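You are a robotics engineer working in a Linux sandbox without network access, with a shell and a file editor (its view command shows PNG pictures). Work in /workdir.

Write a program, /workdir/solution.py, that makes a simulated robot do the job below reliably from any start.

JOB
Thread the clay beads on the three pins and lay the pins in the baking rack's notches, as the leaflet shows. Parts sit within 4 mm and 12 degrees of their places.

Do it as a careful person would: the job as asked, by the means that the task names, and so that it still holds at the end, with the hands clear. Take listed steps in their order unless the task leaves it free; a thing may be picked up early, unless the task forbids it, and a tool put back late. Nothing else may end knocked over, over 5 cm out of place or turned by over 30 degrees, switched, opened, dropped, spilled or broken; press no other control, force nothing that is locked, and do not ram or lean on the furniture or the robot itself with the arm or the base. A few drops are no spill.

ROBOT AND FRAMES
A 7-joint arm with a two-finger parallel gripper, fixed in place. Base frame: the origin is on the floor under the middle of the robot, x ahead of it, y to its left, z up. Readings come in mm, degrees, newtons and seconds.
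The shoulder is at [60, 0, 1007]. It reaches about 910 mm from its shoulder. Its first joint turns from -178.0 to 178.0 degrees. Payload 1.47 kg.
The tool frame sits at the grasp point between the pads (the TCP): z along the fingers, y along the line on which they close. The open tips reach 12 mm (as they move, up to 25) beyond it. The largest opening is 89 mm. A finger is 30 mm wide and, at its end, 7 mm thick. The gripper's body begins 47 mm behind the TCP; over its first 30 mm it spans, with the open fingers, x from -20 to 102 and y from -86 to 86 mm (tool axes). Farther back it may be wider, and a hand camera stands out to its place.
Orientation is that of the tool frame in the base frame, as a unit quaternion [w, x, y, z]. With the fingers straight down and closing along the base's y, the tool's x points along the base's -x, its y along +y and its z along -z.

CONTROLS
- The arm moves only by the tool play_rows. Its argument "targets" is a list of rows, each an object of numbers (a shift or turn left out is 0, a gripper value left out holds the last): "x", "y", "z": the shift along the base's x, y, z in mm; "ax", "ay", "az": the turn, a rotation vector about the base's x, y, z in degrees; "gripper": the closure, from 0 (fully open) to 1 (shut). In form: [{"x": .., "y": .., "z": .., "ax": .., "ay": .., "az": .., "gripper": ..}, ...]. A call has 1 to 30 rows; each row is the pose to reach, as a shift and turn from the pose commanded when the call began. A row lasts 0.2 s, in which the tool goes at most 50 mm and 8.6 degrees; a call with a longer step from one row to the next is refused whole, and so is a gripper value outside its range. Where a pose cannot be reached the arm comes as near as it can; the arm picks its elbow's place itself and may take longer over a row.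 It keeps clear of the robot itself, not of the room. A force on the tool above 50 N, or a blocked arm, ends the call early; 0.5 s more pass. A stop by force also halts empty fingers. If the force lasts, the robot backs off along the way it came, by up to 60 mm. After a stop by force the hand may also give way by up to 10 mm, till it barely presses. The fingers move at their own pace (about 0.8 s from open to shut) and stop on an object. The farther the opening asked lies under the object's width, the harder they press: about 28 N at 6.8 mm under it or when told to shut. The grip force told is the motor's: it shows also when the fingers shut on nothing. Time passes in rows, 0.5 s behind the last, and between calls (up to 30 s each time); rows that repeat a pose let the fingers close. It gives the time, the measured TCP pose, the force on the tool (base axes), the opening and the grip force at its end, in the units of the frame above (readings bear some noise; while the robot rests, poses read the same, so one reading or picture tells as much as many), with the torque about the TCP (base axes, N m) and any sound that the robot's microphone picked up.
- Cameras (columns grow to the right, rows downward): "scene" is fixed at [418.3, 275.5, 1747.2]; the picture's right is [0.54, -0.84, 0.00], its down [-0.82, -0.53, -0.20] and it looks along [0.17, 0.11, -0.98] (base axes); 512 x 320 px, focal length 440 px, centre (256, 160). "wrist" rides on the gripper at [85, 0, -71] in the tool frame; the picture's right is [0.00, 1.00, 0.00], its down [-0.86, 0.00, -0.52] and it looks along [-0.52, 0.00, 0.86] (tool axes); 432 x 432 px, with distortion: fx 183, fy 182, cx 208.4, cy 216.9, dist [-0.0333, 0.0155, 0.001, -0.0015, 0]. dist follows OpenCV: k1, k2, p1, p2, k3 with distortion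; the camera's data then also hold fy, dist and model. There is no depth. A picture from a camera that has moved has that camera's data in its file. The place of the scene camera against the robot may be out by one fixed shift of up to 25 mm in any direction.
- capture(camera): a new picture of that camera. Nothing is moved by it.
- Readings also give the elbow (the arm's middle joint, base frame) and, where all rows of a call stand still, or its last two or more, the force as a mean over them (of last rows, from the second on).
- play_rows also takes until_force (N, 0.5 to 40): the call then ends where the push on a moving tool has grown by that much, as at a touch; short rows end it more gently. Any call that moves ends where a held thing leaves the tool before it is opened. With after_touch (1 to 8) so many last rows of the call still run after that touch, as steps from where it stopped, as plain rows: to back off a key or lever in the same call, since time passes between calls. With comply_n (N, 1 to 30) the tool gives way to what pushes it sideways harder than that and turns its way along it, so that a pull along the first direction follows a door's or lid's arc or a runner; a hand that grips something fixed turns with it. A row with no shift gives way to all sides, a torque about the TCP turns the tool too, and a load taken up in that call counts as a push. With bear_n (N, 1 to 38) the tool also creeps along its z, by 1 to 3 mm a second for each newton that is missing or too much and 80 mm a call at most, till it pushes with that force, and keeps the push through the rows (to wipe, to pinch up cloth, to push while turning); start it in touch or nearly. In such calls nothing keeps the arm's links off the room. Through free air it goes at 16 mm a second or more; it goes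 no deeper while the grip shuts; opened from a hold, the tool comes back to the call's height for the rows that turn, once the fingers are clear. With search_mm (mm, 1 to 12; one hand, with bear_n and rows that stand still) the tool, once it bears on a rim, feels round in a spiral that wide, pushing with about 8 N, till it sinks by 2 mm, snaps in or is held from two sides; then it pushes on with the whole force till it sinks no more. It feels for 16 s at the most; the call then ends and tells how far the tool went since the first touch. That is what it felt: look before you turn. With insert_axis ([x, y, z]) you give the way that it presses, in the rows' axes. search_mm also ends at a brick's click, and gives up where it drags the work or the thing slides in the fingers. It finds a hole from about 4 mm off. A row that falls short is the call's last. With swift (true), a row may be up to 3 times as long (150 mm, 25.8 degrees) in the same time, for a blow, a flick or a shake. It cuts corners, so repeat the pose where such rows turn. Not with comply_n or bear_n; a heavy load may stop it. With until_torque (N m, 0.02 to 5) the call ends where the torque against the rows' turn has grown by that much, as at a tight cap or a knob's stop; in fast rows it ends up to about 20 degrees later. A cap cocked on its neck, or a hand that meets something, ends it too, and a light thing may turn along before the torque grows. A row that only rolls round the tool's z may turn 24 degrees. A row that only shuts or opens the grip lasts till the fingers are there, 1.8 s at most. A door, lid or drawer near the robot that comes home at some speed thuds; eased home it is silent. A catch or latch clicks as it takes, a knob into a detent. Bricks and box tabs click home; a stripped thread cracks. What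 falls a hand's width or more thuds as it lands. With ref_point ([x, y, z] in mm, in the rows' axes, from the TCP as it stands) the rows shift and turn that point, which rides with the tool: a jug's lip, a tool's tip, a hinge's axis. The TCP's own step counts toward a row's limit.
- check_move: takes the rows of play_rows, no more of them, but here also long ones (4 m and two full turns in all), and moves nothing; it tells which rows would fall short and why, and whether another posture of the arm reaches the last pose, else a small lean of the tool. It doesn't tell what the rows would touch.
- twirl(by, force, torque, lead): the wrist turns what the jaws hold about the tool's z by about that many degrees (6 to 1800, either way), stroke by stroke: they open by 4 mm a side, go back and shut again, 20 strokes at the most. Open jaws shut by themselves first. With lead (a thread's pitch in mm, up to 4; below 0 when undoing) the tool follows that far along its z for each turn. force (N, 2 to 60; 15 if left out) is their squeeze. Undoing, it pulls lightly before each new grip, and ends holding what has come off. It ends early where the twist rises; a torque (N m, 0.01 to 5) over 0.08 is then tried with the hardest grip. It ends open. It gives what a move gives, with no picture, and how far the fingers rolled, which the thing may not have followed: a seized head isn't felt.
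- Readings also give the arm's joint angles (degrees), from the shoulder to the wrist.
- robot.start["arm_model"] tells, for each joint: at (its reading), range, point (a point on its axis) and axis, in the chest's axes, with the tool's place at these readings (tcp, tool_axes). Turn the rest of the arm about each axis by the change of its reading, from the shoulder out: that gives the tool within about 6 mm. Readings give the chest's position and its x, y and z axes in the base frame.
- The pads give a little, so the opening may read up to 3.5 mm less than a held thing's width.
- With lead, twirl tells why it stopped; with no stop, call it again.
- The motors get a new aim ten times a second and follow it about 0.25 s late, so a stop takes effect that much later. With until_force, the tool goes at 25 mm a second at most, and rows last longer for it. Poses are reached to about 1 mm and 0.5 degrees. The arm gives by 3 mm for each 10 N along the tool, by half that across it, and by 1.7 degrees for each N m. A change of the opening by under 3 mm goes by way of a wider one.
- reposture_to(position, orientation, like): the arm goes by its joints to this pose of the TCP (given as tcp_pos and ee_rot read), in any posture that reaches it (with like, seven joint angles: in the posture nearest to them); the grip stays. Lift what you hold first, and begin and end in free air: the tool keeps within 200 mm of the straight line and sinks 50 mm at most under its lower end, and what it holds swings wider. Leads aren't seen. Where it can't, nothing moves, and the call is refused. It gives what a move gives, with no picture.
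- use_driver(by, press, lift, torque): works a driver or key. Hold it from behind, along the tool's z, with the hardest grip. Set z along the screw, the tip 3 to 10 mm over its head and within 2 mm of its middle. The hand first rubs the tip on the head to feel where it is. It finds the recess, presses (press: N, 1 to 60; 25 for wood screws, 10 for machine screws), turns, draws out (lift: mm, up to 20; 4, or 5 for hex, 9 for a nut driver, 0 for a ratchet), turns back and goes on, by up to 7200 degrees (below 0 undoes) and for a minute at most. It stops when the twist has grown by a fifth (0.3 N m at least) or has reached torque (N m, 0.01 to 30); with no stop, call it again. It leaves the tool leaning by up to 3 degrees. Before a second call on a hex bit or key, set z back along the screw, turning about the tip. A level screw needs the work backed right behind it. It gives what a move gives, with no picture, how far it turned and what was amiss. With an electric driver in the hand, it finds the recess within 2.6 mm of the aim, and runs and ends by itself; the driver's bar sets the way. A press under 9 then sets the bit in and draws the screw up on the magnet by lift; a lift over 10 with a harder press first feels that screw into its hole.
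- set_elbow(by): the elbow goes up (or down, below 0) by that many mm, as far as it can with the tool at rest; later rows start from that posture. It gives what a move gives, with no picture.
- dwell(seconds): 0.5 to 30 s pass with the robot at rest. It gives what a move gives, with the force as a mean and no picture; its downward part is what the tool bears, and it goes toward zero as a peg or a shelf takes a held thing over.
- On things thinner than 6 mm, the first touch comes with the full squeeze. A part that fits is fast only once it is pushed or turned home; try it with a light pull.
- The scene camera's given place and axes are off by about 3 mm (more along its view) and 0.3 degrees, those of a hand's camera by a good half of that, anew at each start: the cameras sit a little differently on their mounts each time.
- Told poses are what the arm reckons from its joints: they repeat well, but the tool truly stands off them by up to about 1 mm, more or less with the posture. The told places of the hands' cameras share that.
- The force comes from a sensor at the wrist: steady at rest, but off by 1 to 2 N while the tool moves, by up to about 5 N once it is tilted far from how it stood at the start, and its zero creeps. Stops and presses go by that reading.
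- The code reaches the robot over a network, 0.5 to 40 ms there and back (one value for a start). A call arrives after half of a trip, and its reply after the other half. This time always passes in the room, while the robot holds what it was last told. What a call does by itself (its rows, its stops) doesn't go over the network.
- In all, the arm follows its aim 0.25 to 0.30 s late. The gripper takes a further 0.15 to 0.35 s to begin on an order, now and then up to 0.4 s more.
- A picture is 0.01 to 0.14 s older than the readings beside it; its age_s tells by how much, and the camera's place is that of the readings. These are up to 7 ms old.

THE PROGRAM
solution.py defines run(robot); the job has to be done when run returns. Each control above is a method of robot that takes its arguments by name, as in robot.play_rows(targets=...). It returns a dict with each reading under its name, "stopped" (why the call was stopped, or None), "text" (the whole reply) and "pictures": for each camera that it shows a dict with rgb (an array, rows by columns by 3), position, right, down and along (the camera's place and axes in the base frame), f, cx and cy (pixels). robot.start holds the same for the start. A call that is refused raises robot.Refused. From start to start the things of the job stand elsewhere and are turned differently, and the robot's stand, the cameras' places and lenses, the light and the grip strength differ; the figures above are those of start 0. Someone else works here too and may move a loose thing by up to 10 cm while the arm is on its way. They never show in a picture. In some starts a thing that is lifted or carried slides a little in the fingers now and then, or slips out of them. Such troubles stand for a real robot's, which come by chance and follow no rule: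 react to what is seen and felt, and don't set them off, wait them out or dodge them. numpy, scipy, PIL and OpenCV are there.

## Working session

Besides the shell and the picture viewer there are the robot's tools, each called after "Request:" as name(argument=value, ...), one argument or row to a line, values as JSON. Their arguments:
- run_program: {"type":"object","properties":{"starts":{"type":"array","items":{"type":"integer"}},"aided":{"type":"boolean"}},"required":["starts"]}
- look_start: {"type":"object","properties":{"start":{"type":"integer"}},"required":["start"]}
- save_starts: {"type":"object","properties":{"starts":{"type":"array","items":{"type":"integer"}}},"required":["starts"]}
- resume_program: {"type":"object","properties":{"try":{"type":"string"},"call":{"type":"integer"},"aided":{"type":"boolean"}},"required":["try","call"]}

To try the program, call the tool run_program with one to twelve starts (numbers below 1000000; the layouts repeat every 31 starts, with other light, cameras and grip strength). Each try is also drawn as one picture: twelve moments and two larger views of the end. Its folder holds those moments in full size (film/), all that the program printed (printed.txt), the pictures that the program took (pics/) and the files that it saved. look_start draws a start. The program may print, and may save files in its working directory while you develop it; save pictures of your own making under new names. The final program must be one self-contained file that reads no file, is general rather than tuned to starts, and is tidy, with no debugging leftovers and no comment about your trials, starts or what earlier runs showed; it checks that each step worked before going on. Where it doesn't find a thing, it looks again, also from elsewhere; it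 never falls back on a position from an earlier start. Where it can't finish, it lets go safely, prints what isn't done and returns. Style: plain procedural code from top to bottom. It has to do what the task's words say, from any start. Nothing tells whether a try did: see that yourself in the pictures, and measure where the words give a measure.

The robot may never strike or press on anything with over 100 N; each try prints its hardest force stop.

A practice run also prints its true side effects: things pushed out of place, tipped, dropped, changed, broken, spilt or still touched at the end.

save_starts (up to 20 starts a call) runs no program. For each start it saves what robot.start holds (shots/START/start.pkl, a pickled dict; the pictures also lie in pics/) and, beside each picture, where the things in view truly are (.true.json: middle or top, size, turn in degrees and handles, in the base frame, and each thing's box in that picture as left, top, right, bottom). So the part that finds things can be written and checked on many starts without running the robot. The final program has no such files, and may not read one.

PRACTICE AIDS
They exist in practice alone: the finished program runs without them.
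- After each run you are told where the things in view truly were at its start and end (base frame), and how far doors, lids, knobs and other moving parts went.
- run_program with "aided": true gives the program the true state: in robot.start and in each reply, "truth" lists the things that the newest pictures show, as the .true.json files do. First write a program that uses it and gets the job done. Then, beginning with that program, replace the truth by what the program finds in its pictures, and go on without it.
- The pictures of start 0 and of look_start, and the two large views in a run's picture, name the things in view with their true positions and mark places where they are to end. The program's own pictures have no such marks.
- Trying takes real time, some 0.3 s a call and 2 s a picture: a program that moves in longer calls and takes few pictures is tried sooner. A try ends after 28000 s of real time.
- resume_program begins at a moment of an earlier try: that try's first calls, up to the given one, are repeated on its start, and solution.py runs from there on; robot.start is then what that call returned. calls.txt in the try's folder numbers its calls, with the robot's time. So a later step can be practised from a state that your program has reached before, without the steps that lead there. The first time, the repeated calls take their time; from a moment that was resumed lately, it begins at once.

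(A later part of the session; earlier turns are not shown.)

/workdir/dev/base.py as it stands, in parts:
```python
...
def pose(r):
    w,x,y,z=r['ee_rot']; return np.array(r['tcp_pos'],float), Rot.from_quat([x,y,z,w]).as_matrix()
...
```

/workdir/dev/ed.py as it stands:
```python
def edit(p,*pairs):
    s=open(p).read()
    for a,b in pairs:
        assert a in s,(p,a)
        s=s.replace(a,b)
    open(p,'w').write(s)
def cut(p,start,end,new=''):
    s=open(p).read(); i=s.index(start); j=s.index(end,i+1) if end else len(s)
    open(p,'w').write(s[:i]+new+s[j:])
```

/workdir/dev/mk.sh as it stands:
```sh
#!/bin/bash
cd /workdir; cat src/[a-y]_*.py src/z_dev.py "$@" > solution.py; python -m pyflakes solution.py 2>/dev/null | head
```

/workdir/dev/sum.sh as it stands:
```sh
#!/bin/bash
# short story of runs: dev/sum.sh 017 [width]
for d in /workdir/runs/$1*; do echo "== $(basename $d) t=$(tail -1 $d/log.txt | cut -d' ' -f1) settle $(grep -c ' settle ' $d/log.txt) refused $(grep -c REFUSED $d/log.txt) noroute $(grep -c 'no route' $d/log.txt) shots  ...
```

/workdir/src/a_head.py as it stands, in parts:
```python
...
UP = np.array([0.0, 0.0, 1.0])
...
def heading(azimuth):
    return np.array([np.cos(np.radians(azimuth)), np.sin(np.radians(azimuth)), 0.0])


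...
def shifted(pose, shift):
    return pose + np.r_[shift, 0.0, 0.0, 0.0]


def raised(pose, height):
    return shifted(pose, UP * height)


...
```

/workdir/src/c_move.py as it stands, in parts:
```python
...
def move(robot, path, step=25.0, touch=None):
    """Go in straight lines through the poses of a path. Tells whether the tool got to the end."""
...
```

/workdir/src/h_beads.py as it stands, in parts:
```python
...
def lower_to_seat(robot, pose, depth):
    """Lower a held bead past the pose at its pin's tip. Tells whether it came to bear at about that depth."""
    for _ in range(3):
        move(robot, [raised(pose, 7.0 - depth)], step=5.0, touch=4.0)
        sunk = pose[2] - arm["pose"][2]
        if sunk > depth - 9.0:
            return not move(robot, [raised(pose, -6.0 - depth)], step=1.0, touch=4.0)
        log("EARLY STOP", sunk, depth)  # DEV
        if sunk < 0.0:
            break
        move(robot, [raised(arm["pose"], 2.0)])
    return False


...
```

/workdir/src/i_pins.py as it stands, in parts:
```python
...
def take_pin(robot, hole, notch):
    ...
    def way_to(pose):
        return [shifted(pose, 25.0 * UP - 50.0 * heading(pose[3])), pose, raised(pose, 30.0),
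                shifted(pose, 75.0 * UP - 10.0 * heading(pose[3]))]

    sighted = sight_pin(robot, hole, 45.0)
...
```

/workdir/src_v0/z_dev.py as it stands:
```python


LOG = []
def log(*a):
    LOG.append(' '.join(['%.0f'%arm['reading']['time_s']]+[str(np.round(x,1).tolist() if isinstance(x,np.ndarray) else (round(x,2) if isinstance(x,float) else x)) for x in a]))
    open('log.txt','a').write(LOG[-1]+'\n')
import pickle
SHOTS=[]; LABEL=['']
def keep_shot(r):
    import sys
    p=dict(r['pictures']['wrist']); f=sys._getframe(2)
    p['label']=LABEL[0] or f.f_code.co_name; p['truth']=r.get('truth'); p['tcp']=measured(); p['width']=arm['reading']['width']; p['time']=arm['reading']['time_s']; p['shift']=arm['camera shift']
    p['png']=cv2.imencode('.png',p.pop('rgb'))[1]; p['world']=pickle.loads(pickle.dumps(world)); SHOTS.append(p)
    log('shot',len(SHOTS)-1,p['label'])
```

```bash
cd /workdir && cat > /tmp/p.py <<'EOF'
exec(open('/workdir/dev/ed.py').read())
edit('src/h_beads.py',("return not move(robot, [raised(pose, -6.0 - depth)], step=1.0, touch=4.0)","return not move(robot, [raised(pose, -13.0 - depth)], step=1.0, touch=4.0)"))
edit('src/i_pins.py',("""        return [shifted(pose, 25.0 * UP - 50.0 * heading(pose[3])), pose, raised(pose, 30.0),
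                shifted(pose, 75.0 * UP - 10.0 * heading(pose[3]))]
""","""        return [shifted(pose, 25.0 * UP - 50.0 * heading(pose[3])), pose, raised(pose, 75.0)]
"""))
EOF
python /tmp/p.py && dev/mk.sh
```

```text
(no output)
```

Request:
run_program(
  starts=[22,23,25,27,28,30,31,33,34,35,36,37],
  aided=true,
)

```text
start 22: the program ran to its end; ended at 261 s after 179 calls; force stops 0; side effects: none; picture: runs/021_start22/film.png
truly, at the start (base frame, mm): steel baking rack middle [599.0, -37.0, 763.0], turned 90.0 degrees; baking pin middle [572.0, 65.0, 818.0], turned -90.0 degrees; red clay bead middle [444.0, -96.0, 750.0], turned 115.0 degrees; white clay bead middle [622.0, -381.0, 750.0], turned 70.0 degrees; red clay bead middle [545.0, 126.0, 750.0], turned -131.0 degrees; baking pin middle [622.0, 65.0, 818.0], turned -90.0 degrees; blue clay bead middle [730.0, -342.0, 750.0], turned 133.0 degrees; yellow clay bead middle [634.0, -226.0, 750.0], turned -11.0 degrees; green clay bead middle [631.0, -331.0, 750.0], turned -146.0 degrees; baking pin middle [672.0, 65.0, 818.0], turned -90.0 degrees; orange clay bead middle [540.0, -215.0, 750.0], turned -145.0 degrees; purple clay bead middle [673.0, -224.0, 750.0], turned -91.0 degrees; white clay bead middle [638.0, -268.0, 750.0], turned 117.0 degrees; drilled pin block middle [622.0, 65.0, 754.0], turned -90.0 degrees
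truly, at the end (base frame, mm): steel baking rack middle [599.0, -38.0, 763.0], turned 90.0 degrees; baking pin middle [420.0, -156.0, 749.0], turned -117.0 degrees; red clay bead middle [444.0, -96.0, 750.0], turned 115.0 degrees; white clay bead middle [622.0, -381.0, 750.0], turned 70.0 degrees; red clay bead middle [545.0, 126.0, 750.0], turned -131.0 degrees; baking pin middle [622.0, 65.0, 818.0], turned -90.0 degrees; blue clay bead middle [730.0, -342.0, 750.0], turned 133.0 degrees; yellow clay bead middle [634.0, -226.0, 750.0], turned -11.0 degrees; green clay bead middle [631.0, -331.0, 750.0], turned -146.0 degrees; baking pin middle [672.0, 65.0, 818.0], turned -90.0 degrees; orange clay bead middle [413.0, -152.0, 750.0], turned -125.0 degrees; purple clay bead middle [432.0, -161.0, 750.0], turned -115.0 degrees; white clay bead middle [451.0, -170.0, 750.0], turned 73.0 degrees; drilled pin block middle [622.0, 65.0, 754.0], turned -90.0 degrees; bead leaflet middle [864.0, -35.0, 873.0], turned -90.0 degrees
Stopped: the pin does not go down into its notches
Not done: the pin with orange, purple, white in its notches
Not done: the pin with blue, yellow, green in its notches
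Not done: the pin with red, white, red in its notches

start 23: the program ran to its end; ended at 622 s after 471 calls; force stops 0; side effects: none; picture: runs/021_start23/film.png
truly, at the start (base frame, mm): steel baking rack middle [432.0, -266.0, 763.0], turned -22.0 degrees; baking pin middle [596.0, 60.0, 818.0], turned -103.0 degrees; red clay bead middle [613.0, -106.0, 750.0], turned 81.0 degrees; white clay bead middle [739.0, -290.0, 750.0], turned -110.0 degrees; red clay bead middle [772.0, -384.0, 750.0], turned 19.0 degrees; baking pin middle [645.0, 49.0, 818.0], turned -103.0 degrees; blue clay bead middle [605.0, -307.0, 750.0], turned -30.0 degrees; yellow clay bead middle [692.0, -60.0, 750.0], turned 174.0 degrees; green clay bead middle [562.0, -32.0, 750.0], turned 77.0 degrees; baking pin middle [694.0, 37.0, 818.0], turned -103.0 degrees; orange clay bead middle [691.0, -191.0, 750.0], turned -178.0 degrees; purple clay bead middle [580.0, -224.0, 750.0], turned 102.0 degrees; white clay bead middle [651.0, -261.0, 750.0], turned 134.0 degrees; drilled pin block middle [645.0, 49.0, 754.0], turned -103.0 degrees; dark green clay log middle [541.0, 259.0, 760.0], turned -110.0 degrees; medium red clay log middle [625.0, 208.0, 760.0], turned 40.0 degrees
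truly, at the end (base frame, mm): steel baking rack middle [430.0, -266.0, 763.0], turned -22.0 degrees; baking pin middle [439.0, -215.0, 774.0], turned -112.0 degrees; red clay bead middle [391.0, -304.0, 773.0], turned 68.0 degrees; white clay bead middle [415.0, -313.0, 773.0], turned -112.0 degrees; red clay bead middle [433.0, -321.0, 773.0], turned -112.0 degrees; baking pin middle [420.0, -261.0, 774.0], turned -112.0 degrees; blue clay bead middle [411.0, -258.0, 773.0], turned -112.0 degrees; yellow clay bead middle [435.0, -267.0, 773.0], turned 68.0 degrees; green clay bead middle [453.0, -274.0, 773.0], turned 68.0 degrees; baking pin middle [400.0, -307.0, 774.0], turned -112.0 degrees; orange clay bead middle [431.0, -212.0, 773.0], turned 68.0 degrees; purple clay bead middle [452.0, -221.0, 773.0], turned 68.0 degrees; white clay bead middle [474.0, -230.0, 773.0], turned 68.0 degrees; drilled pin block middle [645.0, 49.0, 754.0], turned -103.0 degrees; bead leaflet middle [874.0, -137.0, 873.0], turned -89.0 degrees
Done: the pin with orange, purple, white in its notches
Done: the pin with blue, yellow, green in its notches
Done: the pin with red, white, red in its notches

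start 25: the program ran to its end; ended at 514 s after 382 calls; force stops 1, the hardest at 61 N; side effects: bead block tipped; picture: runs/021_start25/film.png
truly, at the start (base frame, mm): steel baking rack middle [624.0, -226.0, 763.0], turned -84.0 degrees; baking pin middle [477.0, -84.0, 818.0], turned -67.0 degrees; red clay bead middle [641.0, -47.0, 750.0], turned 42.0 degrees; white clay bead middle [474.0, -237.0, 750.0], turned 59.0 degrees; red clay bead middle [737.0, -8.0, 750.0], turned 68.0 degrees; baking pin middle [523.0, -65.0, 818.0], turned -67.0 degrees; blue clay bead middle [662.0, -480.0, 750.0], turned -154.0 degrees; yellow clay bead middle [577.0, -359.0, 750.0], turned 155.0 degrees; green clay bead middle [623.0, -319.0, 750.0], turned -174.0 degrees; baking pin middle [569.0, -45.0, 818.0], turned -67.0 degrees; orange clay bead middle [489.0, -367.0, 750.0], turned -147.0 degrees; purple clay bead middle [418.0, -407.0, 750.0], turned -105.0 degrees; white clay bead middle [654.0, -93.0, 750.0], turned 46.0 degrees; drilled pin block middle [523.0, -65.0, 754.0], turned -67.0 degrees
truly, at the end (base frame, mm): steel baking rack middle [624.0, -226.0, 763.0], turned -84.0 degrees; baking pin middle [672.0, -208.0, 774.0], turned -174.0 degrees; red clay bead middle [508.0, -222.0, 763.0], turned -32.0 degrees; white clay bead middle [502.0, -242.0, 760.0], turned -29.0 degrees; red clay bead middle [495.0, -261.0, 758.0], turned -27.0 degrees; baking pin middle [622.0, -215.0, 774.0], turned -174.0 degrees; blue clay bead middle [622.0, -206.0, 773.0], turned -174.0 degrees; yellow clay bead middle [624.0, -230.0, 773.0], turned 6.0 degrees; green clay bead middle [626.0, -250.0, 773.0], turned 6.0 degrees; baking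 pin middle [506.0, -227.0, 763.0], turned 21.0 degrees; orange clay bead middle [671.0, -199.0, 773.0], turned -174.0 degrees; purple clay bead middle [673.0, -224.0, 773.0], turned -174.0 degrees; white clay bead middle [676.0, -244.0, 773.0], turned -174.0 degrees; drilled pin block middle [477.0, -151.0, 770.0], turned 78.0 degrees; bead leaflet middle [880.0, -202.0, 873.0], turned -91.0 degrees; medium red clay log middle [625.0, 158.0, 760.0], turned 40.0 degrees
Stopped: the block does not stay in one place
Done: the pin with orange, purple, white in its notches
Done: the pin with blue, yellow, green in its notches
Not done: the pin with red, white, red in its notches

start 27: the program ran to its end; ended at 529 s after 395 calls; force stops 0; side effects: none; picture: runs/021_start27/film.png
truly, at the start (base frame, mm): steel baking rack middle [562.0, 20.0, 763.0], turned 77.0 degrees; baking pin middle [567.0, 142.0, 818.0], turned -78.0 degrees; red clay bead middle [571.0, -118.0, 750.0], turned -11.0 degrees; white clay bead middle [670.0, -94.0, 750.0], turned 36.0 degrees; red clay bead middle [599.0, -182.0, 750.0], turned -175.0 degrees; baking pin middle [616.0, 153.0, 818.0], turned -78.0 degrees; blue clay bead middle [655.0, -207.0, 750.0], turned -58.0 degrees; yellow clay bead middle [449.0, 153.0, 750.0], turned 134.0 degrees; green clay bead middle [710.0, 38.0, 750.0], turned -42.0 degrees; baking pin middle [664.0, 163.0, 818.0], turned -78.0 degrees; orange clay bead middle [714.0, -202.0, 750.0], turned 25.0 degrees; purple clay bead middle [514.0, -180.0, 750.0], turned 171.0 degrees; white clay bead middle [538.0, -297.0, 750.0], turned 8.0 degrees; drilled pin block middle [616.0, 153.0, 754.0], turned -78.0 degrees
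truly, at the end (base frame, mm): steel baking rack middle [481.0, 23.0, 763.0], turned 76.0 degrees; baking pin middle [429.0, 23.0, 774.0], turned -14.0 degrees; red clay bead middle [535.0, 35.0, 773.0], turned -14.0 degrees; white clay bead middle [530.0, 15.0, 773.0], turned -14.0 degrees; red clay bead middle [524.0, -8.0, 773.0], turned 166.0 degrees; baking pin middle [478.0, 12.0, 774.0], turned -14.0 degrees; blue clay bead middle [476.0, 3.0, 773.0], turned -14.0 degrees; yellow clay bead middle [481.0, 27.0, 773.0], turned 166.0 degrees; green clay bead middle [486.0, 47.0, 773.0], turned -14.0 degrees; baking pin middle [526.0, 0.0, 774.0], turned -14.0 degrees; orange clay bead middle [427.0, 14.0, 773.0], turned -14.0 degrees; purple clay bead middle [433.0, 38.0, 773.0], turned 166.0 degrees; white clay bead middle [438.0, 58.0, 773.0], turned -14.0 degrees; drilled pin block middle [616.0, 153.0, 754.0], turned -77.0 degrees; bead leaflet middle [868.0, 14.0, 873.0], turned -89.0 degrees
Done: the pin with orange, purple, white in its notches
Done: the pin with blue, yellow, green in its notches
Done: the pin with red, white, red in its notches

start 28: the program ran to its end; ended at 514 s after 396 calls; force stops 0; side effects: none; picture: runs/021_start28/film.png
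truly, at the start (base frame, mm): steel baking rack middle [605.0, -20.0, 763.0], turned -119.0 degrees; baking pin middle [619.0, 167.0, 818.0], turned -96.0 degrees; red clay bead middle [815.0, -292.0, 750.0], turned -123.0 degrees; white clay bead middle [548.0, -275.0, 750.0], turned -75.0 degrees; red clay bead middle [565.0, -175.0, 750.0], turned 176.0 degrees; baking pin middle [669.0, 162.0, 818.0], turned -96.0 degrees; blue clay bead middle [745.0, 10.0, 750.0], turned -26.0 degrees; yellow clay bead middle [547.0, 175.0, 750.0], turned -123.0 degrees; green clay bead middle [734.0, -224.0, 750.0], turned 97.0 degrees; baking pin middle [719.0, 156.0, 818.0], turned -96.0 degrees; orange clay bead middle [577.0, -322.0, 750.0], turned 139.0 degrees; purple clay bead middle [649.0, -320.0, 750.0], turned -129.0 degrees; white clay bead middle [700.0, -171.0, 750.0], turned -179.0 degrees; drilled pin block middle [669.0, 162.0, 754.0], turned -96.0 degrees
truly, at the end (base frame, mm): steel baking rack middle [605.0, -20.0, 763.0], turned -119.0 degrees; baking pin middle [653.0, -35.0, 774.0], turned 151.0 degrees; red clay bead middle [550.0, -17.0, 773.0], turned 151.0 degrees; white clay bead middle [636.0, -65.0, 773.0], turned 151.0 degrees; red clay bead middle [571.0, 22.0, 773.0], turned -29.0 degrees; baking pin middle [610.0, -10.0, 774.0], turned 151.0 degrees; blue clay bead middle [615.0, -2.0, 773.0], turned 151.0 degrees; yellow clay bead middle [603.0, -23.0, 773.0], turned 151.0 degrees; green clay bead middle [593.0, -41.0, 773.0], turned -29.0 degrees; baking pin middle [567.0, 14.0, 774.0], turned 151.0 degrees; orange clay bead middle [658.0, -27.0, 773.0], turned -29.0 degrees; purple clay bead middle [646.0, -47.0, 773.0], turned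 151.0 degrees; white clay bead middle [559.0, 1.0, 773.0], turned 151.0 degrees; drilled pin block middle [669.0, 162.0, 754.0], turned -96.0 degrees
Done: the pin with orange, purple, white in its notches
Done: the pin with blue, yellow, green in its notches
Done: the pin with red, white, red in its notches

start 30: the program ran to its end; ended at 648 s after 501 calls; force stops 0; side effects: none; picture: runs/021_start30/film.png
truly, at the start (base frame, mm): steel baking rack middle [601.0, -201.0, 763.0], turned -83.0 degrees; baking pin middle [582.0, -10.0, 818.0], turned -63.0 degrees; red clay bead middle [609.0, -373.0, 750.0], turned -43.0 degrees; white clay bead middle [720.0, -347.0, 750.0], turned -48.0 degrees; red clay bead middle [445.0, -176.0, 750.0], turned -119.0 degrees; baking pin middle [626.0, 12.0, 818.0], turned -63.0 degrees; blue clay bead middle [608.0, -413.0, 750.0], turned 2.0 degrees; yellow clay bead middle [612.0, -472.0, 750.0], turned 134.0 degrees; green clay bead middle [727.0, -118.0, 750.0], turned -161.0 degrees; baking pin middle [671.0, 35.0, 818.0], turned -63.0 degrees; orange clay bead middle [537.0, -472.0, 750.0], turned -141.0 degrees; purple clay bead middle [431.0, -129.0, 750.0], turned -130.0 degrees; white clay bead middle [721.0, -265.0, 750.0], turned 0.0 degrees; dark green clay log middle [541.0, 209.0, 760.0], turned -110.0 degrees; medium red clay log middle [625.0, 158.0, 760.0], turned 40.0 degrees; drilled pin block middle [626.0, 12.0, 754.0], turned -63.0 degrees
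truly, at the end (base frame, mm): steel baking rack middle [600.0, -201.0, 763.0], turned -83.0 degrees; baking pin middle [648.0, -182.0, 774.0], turned -173.0 degrees; red clay bead middle [548.0, -185.0, 773.0], turned -173.0 degrees; white clay bead middle [551.0, -209.0, 773.0], turned -173.0 degrees; red clay bead middle [554.0, -229.0, 773.0], turned 7.0 degrees; baking pin middle [599.0, -190.0, 774.0], turned -173.0 degrees; blue clay bead middle [597.0, -181.0, 773.0], turned 7.0 degrees; yellow clay bead middle [600.0, -204.0, 773.0], turned 7.0 degrees; green clay bead middle [603.0, -224.0, 773.0], turned -180.0 degrees; baking pin middle [549.0, -194.0, 774.0], turned -173.0 degrees; orange clay bead middle [647.0, -173.0, 773.0], turned -173.0 degrees; purple clay bead middle [650.0, -198.0, 773.0], turned -173.0 degrees; white clay bead middle [652.0, -218.0, 773.0], turned -173.0 degrees; drilled pin block middle [626.0, 12.0, 754.0], turned -63.0 degrees; bead leaflet middle [877.0, -207.0, 873.0], turned -88.0 degrees; medium red clay log middle [625.0, 158.0, 760.0], turned 40.0 degrees
Done: the pin with orange, purple, white in its notches
Done: the pin with blue, yellow, green in its notches
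Done: the pin with red, white, red in its notches

start 31: the program ran to its end; ended at 540 s after 386 calls; force stops 0; side effects: none; picture: runs/021_start31/film.png
truly, at the start (base frame, mm): steel baking rack middle [431.0, 343.0, 763.0], turned -163.0 degrees; baking pin middle [384.0, 568.0, 818.0], turned -66.0 degrees; red clay bead middle [581.0, 268.0, 750.0], turned -149.0 degrees; white clay bead middle [698.0, 221.0, 750.0], turned 45.0 degrees; red clay bead middle [619.0, 455.0, 750.0], turned -33.0 degrees; baking pin middle [430.0, 588.0, 818.0], turned -66.0 degrees; blue clay bead middle [635.0, 396.0, 750.0], turned 122.0 degrees; yellow clay bead middle [586.0, 191.0, 750.0], turned 166.0 degrees; green clay bead middle [569.0, 449.0, 750.0], turned -55.0 degrees; baking pin middle [476.0, 608.0, 818.0], turned -66.0 degrees; orange clay bead middle [701.0, 168.0, 750.0], turned -60.0 degrees; purple clay bead middle [733.0, 201.0, 750.0], turned 62.0 degrees; white clay bead middle [523.0, 432.0, 750.0], turned 93.0 degrees; drilled pin block middle [430.0, 588.0, 754.0], turned -66.0 degrees
truly, at the end (base frame, mm): steel baking rack middle [431.0, 343.0, 763.0], turned -163.0 degrees; baking pin middle [457.0, 299.0, 774.0], turned 107.0 degrees; red clay bead middle [437.0, 397.0, 773.0], turned -73.0 degrees; white clay bead middle [413.0, 389.0, 773.0], turned 107.0 degrees; red clay bead middle [394.0, 383.0, 773.0], turned 107.0 degrees; baking pin middle [443.0, 346.0, 774.0], turned 107.0 degrees; blue clay bead middle [452.0, 349.0, 773.0], turned -73.0 degrees; yellow clay bead middle [428.0, 341.0, 773.0], turned -73.0 degrees; green clay bead middle [409.0, 335.0, 773.0], turned 107.0 degrees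; baking pin middle [429.0, 394.0, 774.0], turned 107.0 degrees; orange clay bead middle [466.0, 302.0, 773.0], turned 107.0 degrees; purple clay bead middle [442.0, 295.0, 773.0], turned -74.0 degrees; white clay bead middle [423.0, 289.0, 773.0], turned 106.0 degrees; drilled pin block middle [431.0, 587.0, 754.0], turned -65.0 degrees
Done: the pin with orange, purple, white in its notches
Done: the pin with blue, yellow, green in its notches
Done: the pin with red, white, red in its notches

start 33: the program ran to its end; ended at 737 s after 590 calls; force stops 0; side effects: none; picture: runs/021_start33/film.png
truly, at the start (base frame, mm): steel baking rack middle [610.0, 63.0, 763.0], turned -95.0 degrees; baking pin middle [572.0, 165.0, 818.0], turned -90.0 degrees; red clay bead middle [569.0, -53.0, 750.0], turned -141.0 degrees; white clay bead middle [622.0, -66.0, 750.0], turned 169.0 degrees; red clay bead middle [627.0, 236.0, 750.0], turned 107.0 degrees; baking pin middle [622.0, 165.0, 818.0], turned -90.0 degrees; blue clay bead middle [648.0, -24.0, 750.0], turned 136.0 degrees; yellow clay bead middle [421.0, -203.0, 750.0], turned -93.0 degrees; green clay bead middle [555.0, -106.0, 750.0], turned -129.0 degrees; baking pin middle [672.0, 165.0, 818.0], turned -90.0 degrees; orange clay bead middle [471.0, 109.0, 750.0], turned 16.0 degrees; purple clay bead middle [463.0, 8.0, 750.0], turned 173.0 degrees; white clay bead middle [694.0, -210.0, 750.0], turned 2.0 degrees
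truly, at the end (base frame, mm): steel baking rack middle [610.0, 67.0, 763.0], turned -96.0 degrees; baking pin middle [661.0, 74.0, 774.0], turned 174.0 degrees; red clay bead middle [558.0, 49.0, 773.0], turned -5.0 degrees; white clay bead middle [560.0, 69.0, 773.0], turned -6.0 degrees; red clay bead middle [563.0, 93.0, 773.0], turned -6.0 degrees; baking pin middle [611.0, 78.0, 774.0], turned 174.0 degrees; blue clay bead middle [613.0, 87.0, 773.0], turned -6.0 degrees; yellow clay bead middle [610.0, 63.0, 773.0], turned 174.0 degrees; green clay bead middle [608.0, 43.0, 773.0], turned 174.0 degrees; baking pin middle [562.0, 84.0, 774.0], turned 174.0 degrees; orange clay bead middle [662.0, 82.0, 773.0], turned 174.0 degrees; purple clay bead middle [659.0, 59.0, 773.0], turned 174.0 degrees; white clay bead middle [657.0, 39.0, 773.0], turned 174.0 degrees; drilled pin block middle [622.0, 168.0, 754.0], turned -88.0 degrees; bead leaflet middle [835.0, 36.0, 873.0], turned -85.0 degrees
Done: the pin with orange, purple, white in its notches
Done: the pin with blue, yellow, green in its notches
Done: the pin with red, white, red in its notches

start 34: the program ran to its end; ended at 522 s after 391 calls; force stops 0; side effects: none; picture: runs/021_start34/film.png
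truly, at the start (base frame, mm): steel baking rack middle [494.0, -244.0, 763.0], turned 88.0 degrees; baking pin middle [622.0, 1.0, 818.0], turned -111.0 degrees; red clay bead middle [650.0, -199.0, 750.0], turned -1.0 degrees; white clay bead middle [480.0, -115.0, 750.0], turned 158.0 degrees; red clay bead middle [523.0, -99.0, 750.0], turned -119.0 degrees; baking pin middle [669.0, -17.0, 818.0], turned -111.0 degrees; blue clay bead middle [561.0, -399.0, 750.0], turned -106.0 degrees; yellow clay bead middle [599.0, -476.0, 750.0], turned 18.0 degrees; green clay bead middle [623.0, -435.0, 750.0], turned 98.0 degrees; baking pin middle [716.0, -35.0, 818.0], turned -111.0 degrees; orange clay bead middle [702.0, -405.0, 750.0], turned 91.0 degrees; purple clay bead middle [651.0, -137.0, 750.0], turned 114.0 degrees; white clay bead middle [705.0, -176.0, 750.0], turned 134.0 degrees
truly, at the end (base frame, mm): steel baking rack middle [494.0, -244.0, 763.0], turned 88.0 degrees; baking pin middle [444.0, -254.0, 774.0], turned -2.0 degrees; red clay bead middle [545.0, -221.0, 773.0], turned -2.0 degrees; white clay bead middle [544.0, -241.0, 773.0], turned 178.0 degrees; red clay bead middle [543.0, -266.0, 773.0], turned -2.0 degrees; baking pin middle [493.0, -257.0, 774.0], turned -2.0 degrees; blue clay bead middle [493.0, -266.0, 773.0], turned -2.0 degrees; yellow clay bead middle [494.0, -240.0, 773.0], turned -2.0 degrees; green clay bead middle [495.0, -220.0, 773.0], turned 178.0 degrees; baking pin middle [544.0, -257.0, 774.0], turned -2.0 degrees; orange clay bead middle [443.0, -263.0, 773.0], turned 178.0 degrees; purple clay bead middle [444.0, -239.0, 773.0], turned 178.0 degrees; white clay bead middle [445.0, -219.0, 773.0],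 turned 178.0 degrees; drilled pin block middle [669.0, -17.0, 754.0], turned -111.0 degrees; bead leaflet middle [876.0, -185.0, 873.0], turned -90.0 degrees; medium red clay log middle [625.0, 158.0, 760.0], turned 40.0 degrees
Done: the pin with orange, purple, white in its notches
Done: the pin with blue, yellow, green in its notches
Done: the pin with red, white, red in its notches

start 35: the program ran to its end; ended at 554 s after 415 calls; force stops 0; side effects: none; picture: runs/021_start35/film.png
truly, at the start (base frame, mm): steel baking rack middle [632.0, -218.0, 763.0], turned -21.0 degrees; baking pin middle [566.0, 9.0, 818.0], turned -93.0 degrees; red clay bead middle [593.0, -65.0, 750.0], turned 28.0 degrees; white clay bead middle [414.0, -131.0, 750.0], turned -133.0 degrees; red clay bead middle [679.0, -407.0, 750.0], turned 90.0 degrees; baking pin middle [616.0, 6.0, 818.0], turned -93.0 degrees; blue clay bead middle [477.0, -233.0, 750.0], turned 148.0 degrees; yellow clay bead middle [466.0, -99.0, 750.0], turned 144.0 degrees; green clay bead middle [744.0, -237.0, 750.0], turned 73.0 degrees; baking pin middle [666.0, 4.0, 818.0], turned -93.0 degrees; orange clay bead middle [613.0, -400.0, 750.0], turned 14.0 degrees; purple clay bead middle [558.0, -441.0, 750.0], turned 56.0 degrees; white clay bead middle [461.0, -432.0, 750.0], turned -142.0 degrees
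truly, at the end (base frame, mm): steel baking rack middle [632.0, -218.0, 763.0], turned -21.0 degrees; baking pin middle [640.0, -167.0, 774.0], turned -111.0 degrees; red clay bead middle [595.0, -257.0, 773.0], turned -111.0 degrees; white clay bead middle [617.0, -266.0, 773.0], turned -111.0 degrees; red clay bead middle [636.0, -273.0, 773.0], turned 69.0 degrees; baking pin middle [622.0, -214.0, 774.0], turned -111.0 degrees; blue clay bead middle [614.0, -211.0, 773.0], turned 70.0 degrees; yellow clay bead middle [635.0, -219.0, 773.0], turned 69.0 degrees; green clay bead middle [655.0, -227.0, 773.0], turned 69.0 degrees; baking pin middle [603.0, -260.0, 774.0], turned -111.0 degrees; orange clay bead middle [632.0, -164.0, 773.0], turned -111.0 degrees; purple clay bead middle [653.0, -172.0, 773.0], turned 68.0 degrees; white clay bead middle [672.0, -180.0, 773.0], turned -111.0 degrees; drilled pin block middle [616.0, 6.0, 754.0], turned -93.0 degrees; bead leaflet middle [879.0, -210.0, 873.0], turned -90.0 degrees; medium red clay log middle [625.0, 158.0, 760.0], turned 40.0 degrees
Done: the pin with orange, purple, white in its notches
Done: the pin with blue, yellow, green in its notches
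Done: the pin with red, white, red in its notches

start 36: the program ran to its end; ended at 524 s after 410 calls; force stops 0; side effects: none; picture: runs/021_start36/film.png
truly, at the start (base frame, mm): steel baking rack middle [606.0, -107.0, 763.0], turned 72.0 degrees; baking pin middle [605.0, 48.0, 818.0], turned -103.0 degrees; red clay bead middle [770.0, -226.0, 750.0], turned -129.0 degrees; white clay bead middle [642.0, -365.0, 750.0], turned 3.0 degrees; red clay bead middle [783.0, -112.0, 750.0], turned -130.0 degrees; baking pin middle [653.0, 37.0, 818.0], turned -103.0 degrees; blue clay bead middle [618.0, -325.0, 750.0], turned -136.0 degrees; yellow clay bead middle [437.0, -168.0, 750.0], turned -92.0 degrees; green clay bead middle [739.0, -159.0, 750.0], turned 164.0 degrees; baking pin middle [702.0, 25.0, 818.0], turned -103.0 degrees; orange clay bead middle [686.0, -225.0, 750.0], turned 58.0 degrees; purple clay bead middle [561.0, -212.0, 750.0], turned 47.0 degrees; white clay bead middle [679.0, -314.0, 750.0], turned 0.0 degrees
truly, at the end (base frame, mm): steel baking rack middle [606.0, -107.0, 763.0], turned 72.0 degrees; baking pin middle [555.0, -103.0, 774.0], turned -18.0 degrees; red clay bead middle [647.0, -142.0, 773.0], turned -19.0 degrees; white clay bead middle [566.0, -68.0, 773.0], turned 162.0 degrees; red clay bead middle [662.0, -100.0, 773.0], turned -18.0 degrees; baking pin middle [602.0, -118.0, 774.0], turned -18.0 degrees; blue clay bead middle [599.0, -126.0, 773.0], turned -19.0 degrees; yellow clay bead middle [607.0, -103.0, 773.0], turned -19.0 degrees; green clay bead middle [614.0, -84.0, 773.0], turned 162.0 degrees; baking pin middle [650.0, -133.0, 774.0], turned -19.0 degrees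; orange clay bead middle [552.0, -111.0, 773.0], turned 162.0 degrees; purple clay bead middle [560.0, -87.0, 773.0], turned 162.0 degrees; white clay bead middle [655.0, -119.0, 773.0], turned -19.0 degrees; drilled pin block middle [653.0, 37.0, 754.0], turned -103.0 degrees
Done: the pin with orange, purple, white in its notches
Done: the pin with blue, yellow, green in its notches
Done: the pin with red, white, red in its notches

start 37: the program ran to its end; ended at 553 s after 424 calls; force stops 0; side effects: none; picture: runs/021_start37/film.png
truly, at the start (base frame, mm): steel baking rack middle [608.0, -221.0, 763.0], turned 167.0 degrees; baking pin middle [579.0, -73.0, 818.0], turned -63.0 degrees; red clay bead middle [464.0, -132.0, 750.0], turned 34.0 degrees; white clay bead middle [580.0, -348.0, 750.0], turned -153.0 degrees; red clay bead middle [376.0, -121.0, 750.0], turned -92.0 degrees; baking pin middle [624.0, -50.0, 818.0], turned -63.0 degrees; blue clay bead middle [485.0, -233.0, 750.0], turned 92.0 degrees; yellow clay bead middle [419.0, -309.0, 750.0], turned 94.0 degrees; green clay bead middle [562.0, -412.0, 750.0], turned -140.0 degrees; baking pin middle [668.0, -28.0, 818.0], turned -63.0 degrees; orange clay bead middle [640.0, -385.0, 750.0], turned 150.0 degrees; purple clay bead middle [505.0, -45.0, 750.0], turned -18.0 degrees; white clay bead middle [502.0, -333.0, 750.0], turned -40.0 degrees
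truly, at the end (base frame, mm): steel baking rack middle [608.0, -221.0, 763.0], turned 167.0 degrees; baking pin middle [607.0, -272.0, 774.0], turned 77.0 degrees; red clay bead middle [640.0, -177.0, 773.0], turned 76.0 degrees; white clay bead middle [616.0, -172.0, 773.0], turned 76.0 degrees; red clay bead middle [596.0, -167.0, 773.0], turned 76.0 degrees; baking pin middle [619.0, -223.0, 774.0], turned 77.0 degrees; blue clay bead middle [628.0, -225.0, 773.0], turned -103.0 degrees; yellow clay bead middle [605.0, -220.0, 773.0], turned -103.0 degrees; green clay bead middle [586.0, -215.0, 773.0], turned 77.0 degrees; baking pin middle [631.0, -175.0, 774.0], turned 76.0 degrees; orange clay bead middle [616.0, -274.0, 773.0], turned -103.0 degrees; purple clay bead middle [593.0, -268.0, 773.0], turned 77.0 degrees; white clay bead middle [573.0, -264.0, 773.0], turned 77.0 degrees; drilled pin block middle [624.0, -50.0, 754.0], turned -63.0 degrees; bead leaflet middle [853.0, -146.0, 873.0], turned -89.0 degrees; medium red clay log middle [625.0, 158.0, 760.0], turned 40.0 degrees
Done: the pin with orange, purple, white in its notches
Done: the pin with blue, yellow, green in its notches
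Done: the pin with red, white, red in its notches
```

```bash
cd /workdir; dev/sum.sh 021 130 8; grep -n -B22 -A6 -m1 "SHORT.*above\|SHORT.*50 N\|SHORT.*blocked" runs/021_start25/log.txt | cut -c1-220
```

```text
== 021_start22 t=261 settle 2 refused 2 noroute 0 shots 34 slides 0
250 PUT DOWN
261 JUDGE BAD 319.94
== 021_start23 t=622 settle 4 refused 7 noroute 0 shots 85 slides 8
622 JUDGE OK 2.81
== 021_start25 t=514 settle 2 refused 15 noroute 2 shots 68 slides 2
470 MOVED block [-5.0, -2.2, -3.0] 0.02 err [46.7, 85.9, 35.2]
474 FOUND block [483.9, -151.5, -102.9] err [6.9, -0.5, -0.9]
481 MOVED block [6.8, 9.3, 0.1] 0.31 err [6.9, -0.5, -0.9]
485 FOUND block [483.3, -167.0, -103.2] err [6.3, -16.0, -1.2]
490 MOVED block [-6.1, 3.3, 1.0] 0.12 err [6.3, -16.0, -1.2]
494 FOUND block [484.0, -164.9, -102.7] err [7.0, -13.9, -0.7]
498 MOVED block [-4.9, 10.5, -7.8] 0.11 err [7.0, -13.9, -0.7]
502 FOUND block [483.6, -165.3, -102.5] err [6.6, -14.3, -0.5]
== 021_start27 t=529 settle 2 refused 5 noroute 0 shots 72 slides 3
128 MOVED rack [0.2, -4.5, -0.8] 0.05 err [81.4, -2.9, 0.7]
131 FOUND rack [481.3, 24.6, 76.4] err [0.3, 0.6, 0.4]
529 JUDGE OK 2.31
== 021_start28 t=514 settle 3 refused 3 noroute 0 shots 70 slides 3
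514 JUDGE OK 2.94
== 021_start30 t=648 settle 7 refused 21 noroute 1 shots 87 slides 8
484 GONE red [444.0, -175.1, 750.0]
488 SEARCH red
648 JUDGE OK 2.74
== 021_start31 t=540 settle 2 refused 0 noroute 0 shots 70 slides 3
540 JUDGE OK 2.37
== 021_start33 t=737 settle 4 refused 36 noroute 2 shots 99 slides 7
297 MOVED block [-3.8, 4.8, 1.7] 0.44 err [2.0, -0.9, -1.4]
302 FOUND block [622.4, 169.7, -87.4] err [0.4, 1.7, 0.6]
682 NO REACH
737 JUDGE OK 1.96
== 021_start34 t=522 settle 2 refused 3 noroute 0 shots 70 slides 3
522 JUDGE OK 2.53
== 021_start35 t=554 settle 1 refused 11 noroute 12 shots 73 slides 4
554 JUDGE OK 2.24
== 021_start36 t=524 settle 4 refused 11 noroute 0 shots 70 slides 3
524 JUDGE OK 2.31
== 021_start37 t=553 settle 1 refused 28 noroute 1 shots 70 slides 3
553 JUDGE OK 2.50
```

```bash
cd /workdir && awk '$1>=432 && $1<=472' runs/021_start25/log.txt | cut -c1-250; tail -100 runs/021_start25/calls.txt | head -50 | cut -c1-200
```

```text
432 at [564.4, -40.4, 980.0, -45.0, 45.0, 0.0] [-0.1, 0.4, 0.6, 0.1, -0.1, 0.0] [4.0, -8.0, -0.0, 135.0, -62.0, 37.0, 95.0] [0.4, -1.1, 1.3] 38.00 
432 leg [11.0, 39.0, -2.0, 110.0, 48.0, -18.0, -31.0]
435 at [730.0, -5.9, 820.3, -10.6, 45.0, 0.0] [-0.3, -0.4, -0.3, 0.0, -0.0, -0.1] [11.0, 39.0, -2.0, 110.0, 48.0, -18.0, -32.0] [0.3, -2.1, 0.8] 38.00 
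435 reached [730.0, -5.9, 770.3, -10.6, 45.0, 0.0] 17.39
436 shot 51 fetch_bead<add_bead
436 bead red 1.96 [-0.1, -0.3, -0.0] err [-0.2, 0.5, 0.0] tilt 0
437 at [729.9, -6.2, 795.3, -10.6, 45.0, 0.0] [0.3, 0.0, 0.1, -0.1, 0.0, -0.1] [7.0, 42.0, 2.0, 110.0, 45.0, -21.0, -30.0] [0.9, -1.7, 1.2] 38.00 
439 at [729.9, -6.2, 770.3, -10.6, 45.0, 0.0] [0.3, 0.1, 0.0, 0.0, -0.0, -0.1] [4.0, 46.0, 5.0, 109.0, 41.0, -24.0, -28.0] [0.9, -1.6, 1.1] 38.00 
440 grip 0.00 20.00 27.90 [0.9, -1.6, 1.2]
442 at [729.9, -6.2, 820.3, -10.6, 45.0, 0.0] [-0.8, 0.5, -0.2, 0.0, -0.1, -0.1] [11.0, 39.0, -2.0, 111.0, 47.0, -18.0, -30.0] [0.9, -1.7, 0.9] 20.00 
442 leg [30.0, 22.0, 1.0, 111.0, 120.0, -52.0, -63.0]
442 REFUSED [550.2, 43.5, 931.3, -45.1, 45.0, 0.0] it found no way there; nothing moved
442 leg [20.0, 30.0, -1.0, 111.0, 83.0, -35.0, -47.0]
443 at [679.3, 5.1, 907.3, -28.0, 53.5, 2.9] [-0.1, -0.4, 0.0, -0.0, 0.2, -0.3] [21.0, 30.0, -1.0, 111.0, 83.0, -35.0, -47.0] [0.8, -1.7, 1.6] 20.00 
443 leg [30.0, 22.0, 1.0, 111.0, 120.0, -52.0, -63.0]
444 at [550.2, 43.5, 931.3, -45.1, 45.0, 0.0] [-0.4, 0.2, 0.3, -0.1, 0.1, -0.2] [29.0, 22.0, 1.0, 111.0, 119.0, -53.0, -63.0] [0.4, -1.1, 1.7] 20.00 
444 reached [564.9, -40.2, 906.3, -45.1, 45.0, 0.0] 70.95
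446 shot 52 sight_pin<thread_bead
446 still block [-0.4, -0.2, 0.1] 0.44 err [0.9, 0.2, 0.1]
447 at [481.2, -25.4, 931.3, -45.1, 45.0, 0.0] [-0.1, 0.1, -0.2, -0.1, 0.1, -0.1] [28.0, 6.0, -1.0, 135.0, 112.0, -47.0, -55.0] [0.2, -1.4, 1.4] 20.00 
448 shot 53 sight_pin<thread_bead
448 still block [0.3, -0.1, 0.3] 0.59 err [0.9, 0.2, 0.1]
448 wire [-1.1, 0.6, 0.0] 0.41 err [-0.0, -0.0, 0.0] tilt 0
448 held [-0.2, -0.0, -0.2] 1.66 err [0.2, 0.6, 0.0] tilt 0
450 at [564.2, -40.3, 924.3, -45.1, 45.0, 0.0] [0.2, 0.1, -0.1, -0.1, 0.2, 0.2] [22.0, 19.0, -3.0, 117.0, 114.0, -44.0, -65.0] [0.3, -1.2, 1.2] 20.00 
452 at [564.2, -40.3, 876.3, -45.1, 45.0, 0.0] [0.1, 0.3, -0.3, -0.1, 0.2, 0.2] [25.0, 24.0, -5.0, 121.0, 106.0, -40.0, -52.0] [0.5, -1.3, 1.3] 20.00 
455 SHORT [564.2, -40.3, 856.3, -45.1, 45.0, 0.0] [0.5, 0.4, 12.9, 0.0, 0.2, 0.1] [25.0, 25.0, -5.0, 122.0, 105.0, -40.0, -50.0] [0.4, -1.3, 2.4] 20.00 stopped in row 11: the force on the tool changed by as much 
455 THREAD -0.08
456 grip 38.00 37.70 0.10 [0.5, -1.4, 1.3]
458 at [564.2, -40.3, 931.3, -45.1, 45.0, 0.0] [-0.0, -0.3, -0.7, 0.1, -0.3, -0.2] [21.0, 18.0, -2.0, 116.0, 116.0, -44.0, -68.0] [0.1, -1.3, 1.7] 37.70 
458 leg [-22.0, 6.0, -0.0, 137.0, 10.0, 28.0, -32.0]
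460 SHORT [497.0, -168.9, 838.4, 1.8, 11.0, 0.0] [115.8, 140.3, 23.0, -31.2, 20.3, 18.5] [11.0, 14.0, -5.0, 132.0, 64.0, -4.0, -24.0] [1.5, -3.4, 19.1] 37.20 the force on the tool passed its limit at 61 N (the readings
460 leg [-25.0, 9.0, -0.0, 131.0, 15.0, 33.0, -60.0]
462 at [502.0, -192.7, 838.4, 21.8, 11.0, 0.0] [-0.4, -0.4, -0.4, 0.1, 0.2, 0.0] [-25.0, 9.0, -1.0, 131.0, 16.0, 33.0, -60.0] [0.7, -0.5, 0.6] 37.70 
462 reached [502.0, -192.7, 838.4, 21.8, 11.0, 0.0] 35.75
463 shot 54 sight_rack<move_pin
463 still rack [0.2, -0.7, 0.0] 0.46 err [-0.4, 0.0, 0.1]
463 leg [-32.0, 15.0, -0.0, 124.0, 9.0, 31.0, -31.0]
464 at [510.7, -275.3, 838.4, -8.8, 11.0, 0.0] [0.0, 0.2, -0.8, 0.1, -0.1, -0.1] [-30.0, 15.0, -2.0, 124.0, 9.0, 31.0, -31.0] [0.3, -0.3, 0.6] 37.70 
464 reached [510.7, -275.3, 838.4, -8.8, 11.0, 0.0] 35.98
465 shot 55 sight_rack<move_pin
465 still rack [0.1, -0.1, 0.3] 0.49 err [-0.4, 0.0, 0.1]
465 rack [623.8, -226.4, -83.7] err [-0.2, -0.4, 0.3]
465 leg [30.0, 22.0, 1.0, 111.0, 120.0, -52.0, -63.0]
469 at [550.0, 43.4, 931.3, -45.1, 45.0, 0.0] [-0.5, 0.4, -0.6, 0.0, -0.2, -0.1] [29.0, 22.0, 1.0, 111.0, 120.0, -52.0, -63.0] [0.4, -1.4, 1.4] 37.70 
469 reached [564.6, -40.4, 906.3, -45.1, 45.0, 0.0] 90.95
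470 shot 56 sight_pin<take_pin
470 MOVED block [-5.0, -2.2, -3.0] 0.02 err [46.7, 85.9, 35.2]
470 leg [-8.0, -21.0, -0.0, 143.0, -0.0, 46.0, 0.0]
268 377.9 s play_rows
269 379.3 s play_rows
270 380.4 s play_rows
271 382.0 s reposture_to
272 383.0 s dwell
273 383.0 s capture
274 384.5 s play_rows
275 385.5 s dwell
276 385.5 s capture
277 387.2 s play_rows
278 391.4 s play_rows
279 394.1 s play_rows
280 395.3 s play_rows
281 397.3 s play_rows
282 398.0 s play_rows
283 399.2 s reposture_to
284 401.8 s reposture_to
285 403.3 s reposture_to
286 404.3 s dwell
287 404.3 s capture
288 405.9 s play_rows
289 407.5 s play_rows
290 408.9 s play_rows
291 409.8 s play_rows
292 411.4 s reposture_to
293 415.4 s reposture_to
294 416.4 s dwell
295 416.4 s capture
296 417.8 s play_rows
297 418.9 s dwell
298 418.9 s capture
299 420.6 s play_rows
300 423.9 s play_rows
301 426.8 s play_rows
302 427.9 s play_rows
303 429.7 s play_rows
304 430.5 s play_rows
305 431.6 s reposture_to
306 434.8 s reposture_to
307 435.8 s dwell
308 435.8 s capture
309 437.2 s play_rows
310 439.0 s play_rows
311 440.4 s play_rows
312 441.5 s play_rows
313 443.1 s reposture_to
314 444.5 s reposture_to
315 445.6 s dwell
316 445.6 s capture
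317 447.0 s play_rows
```

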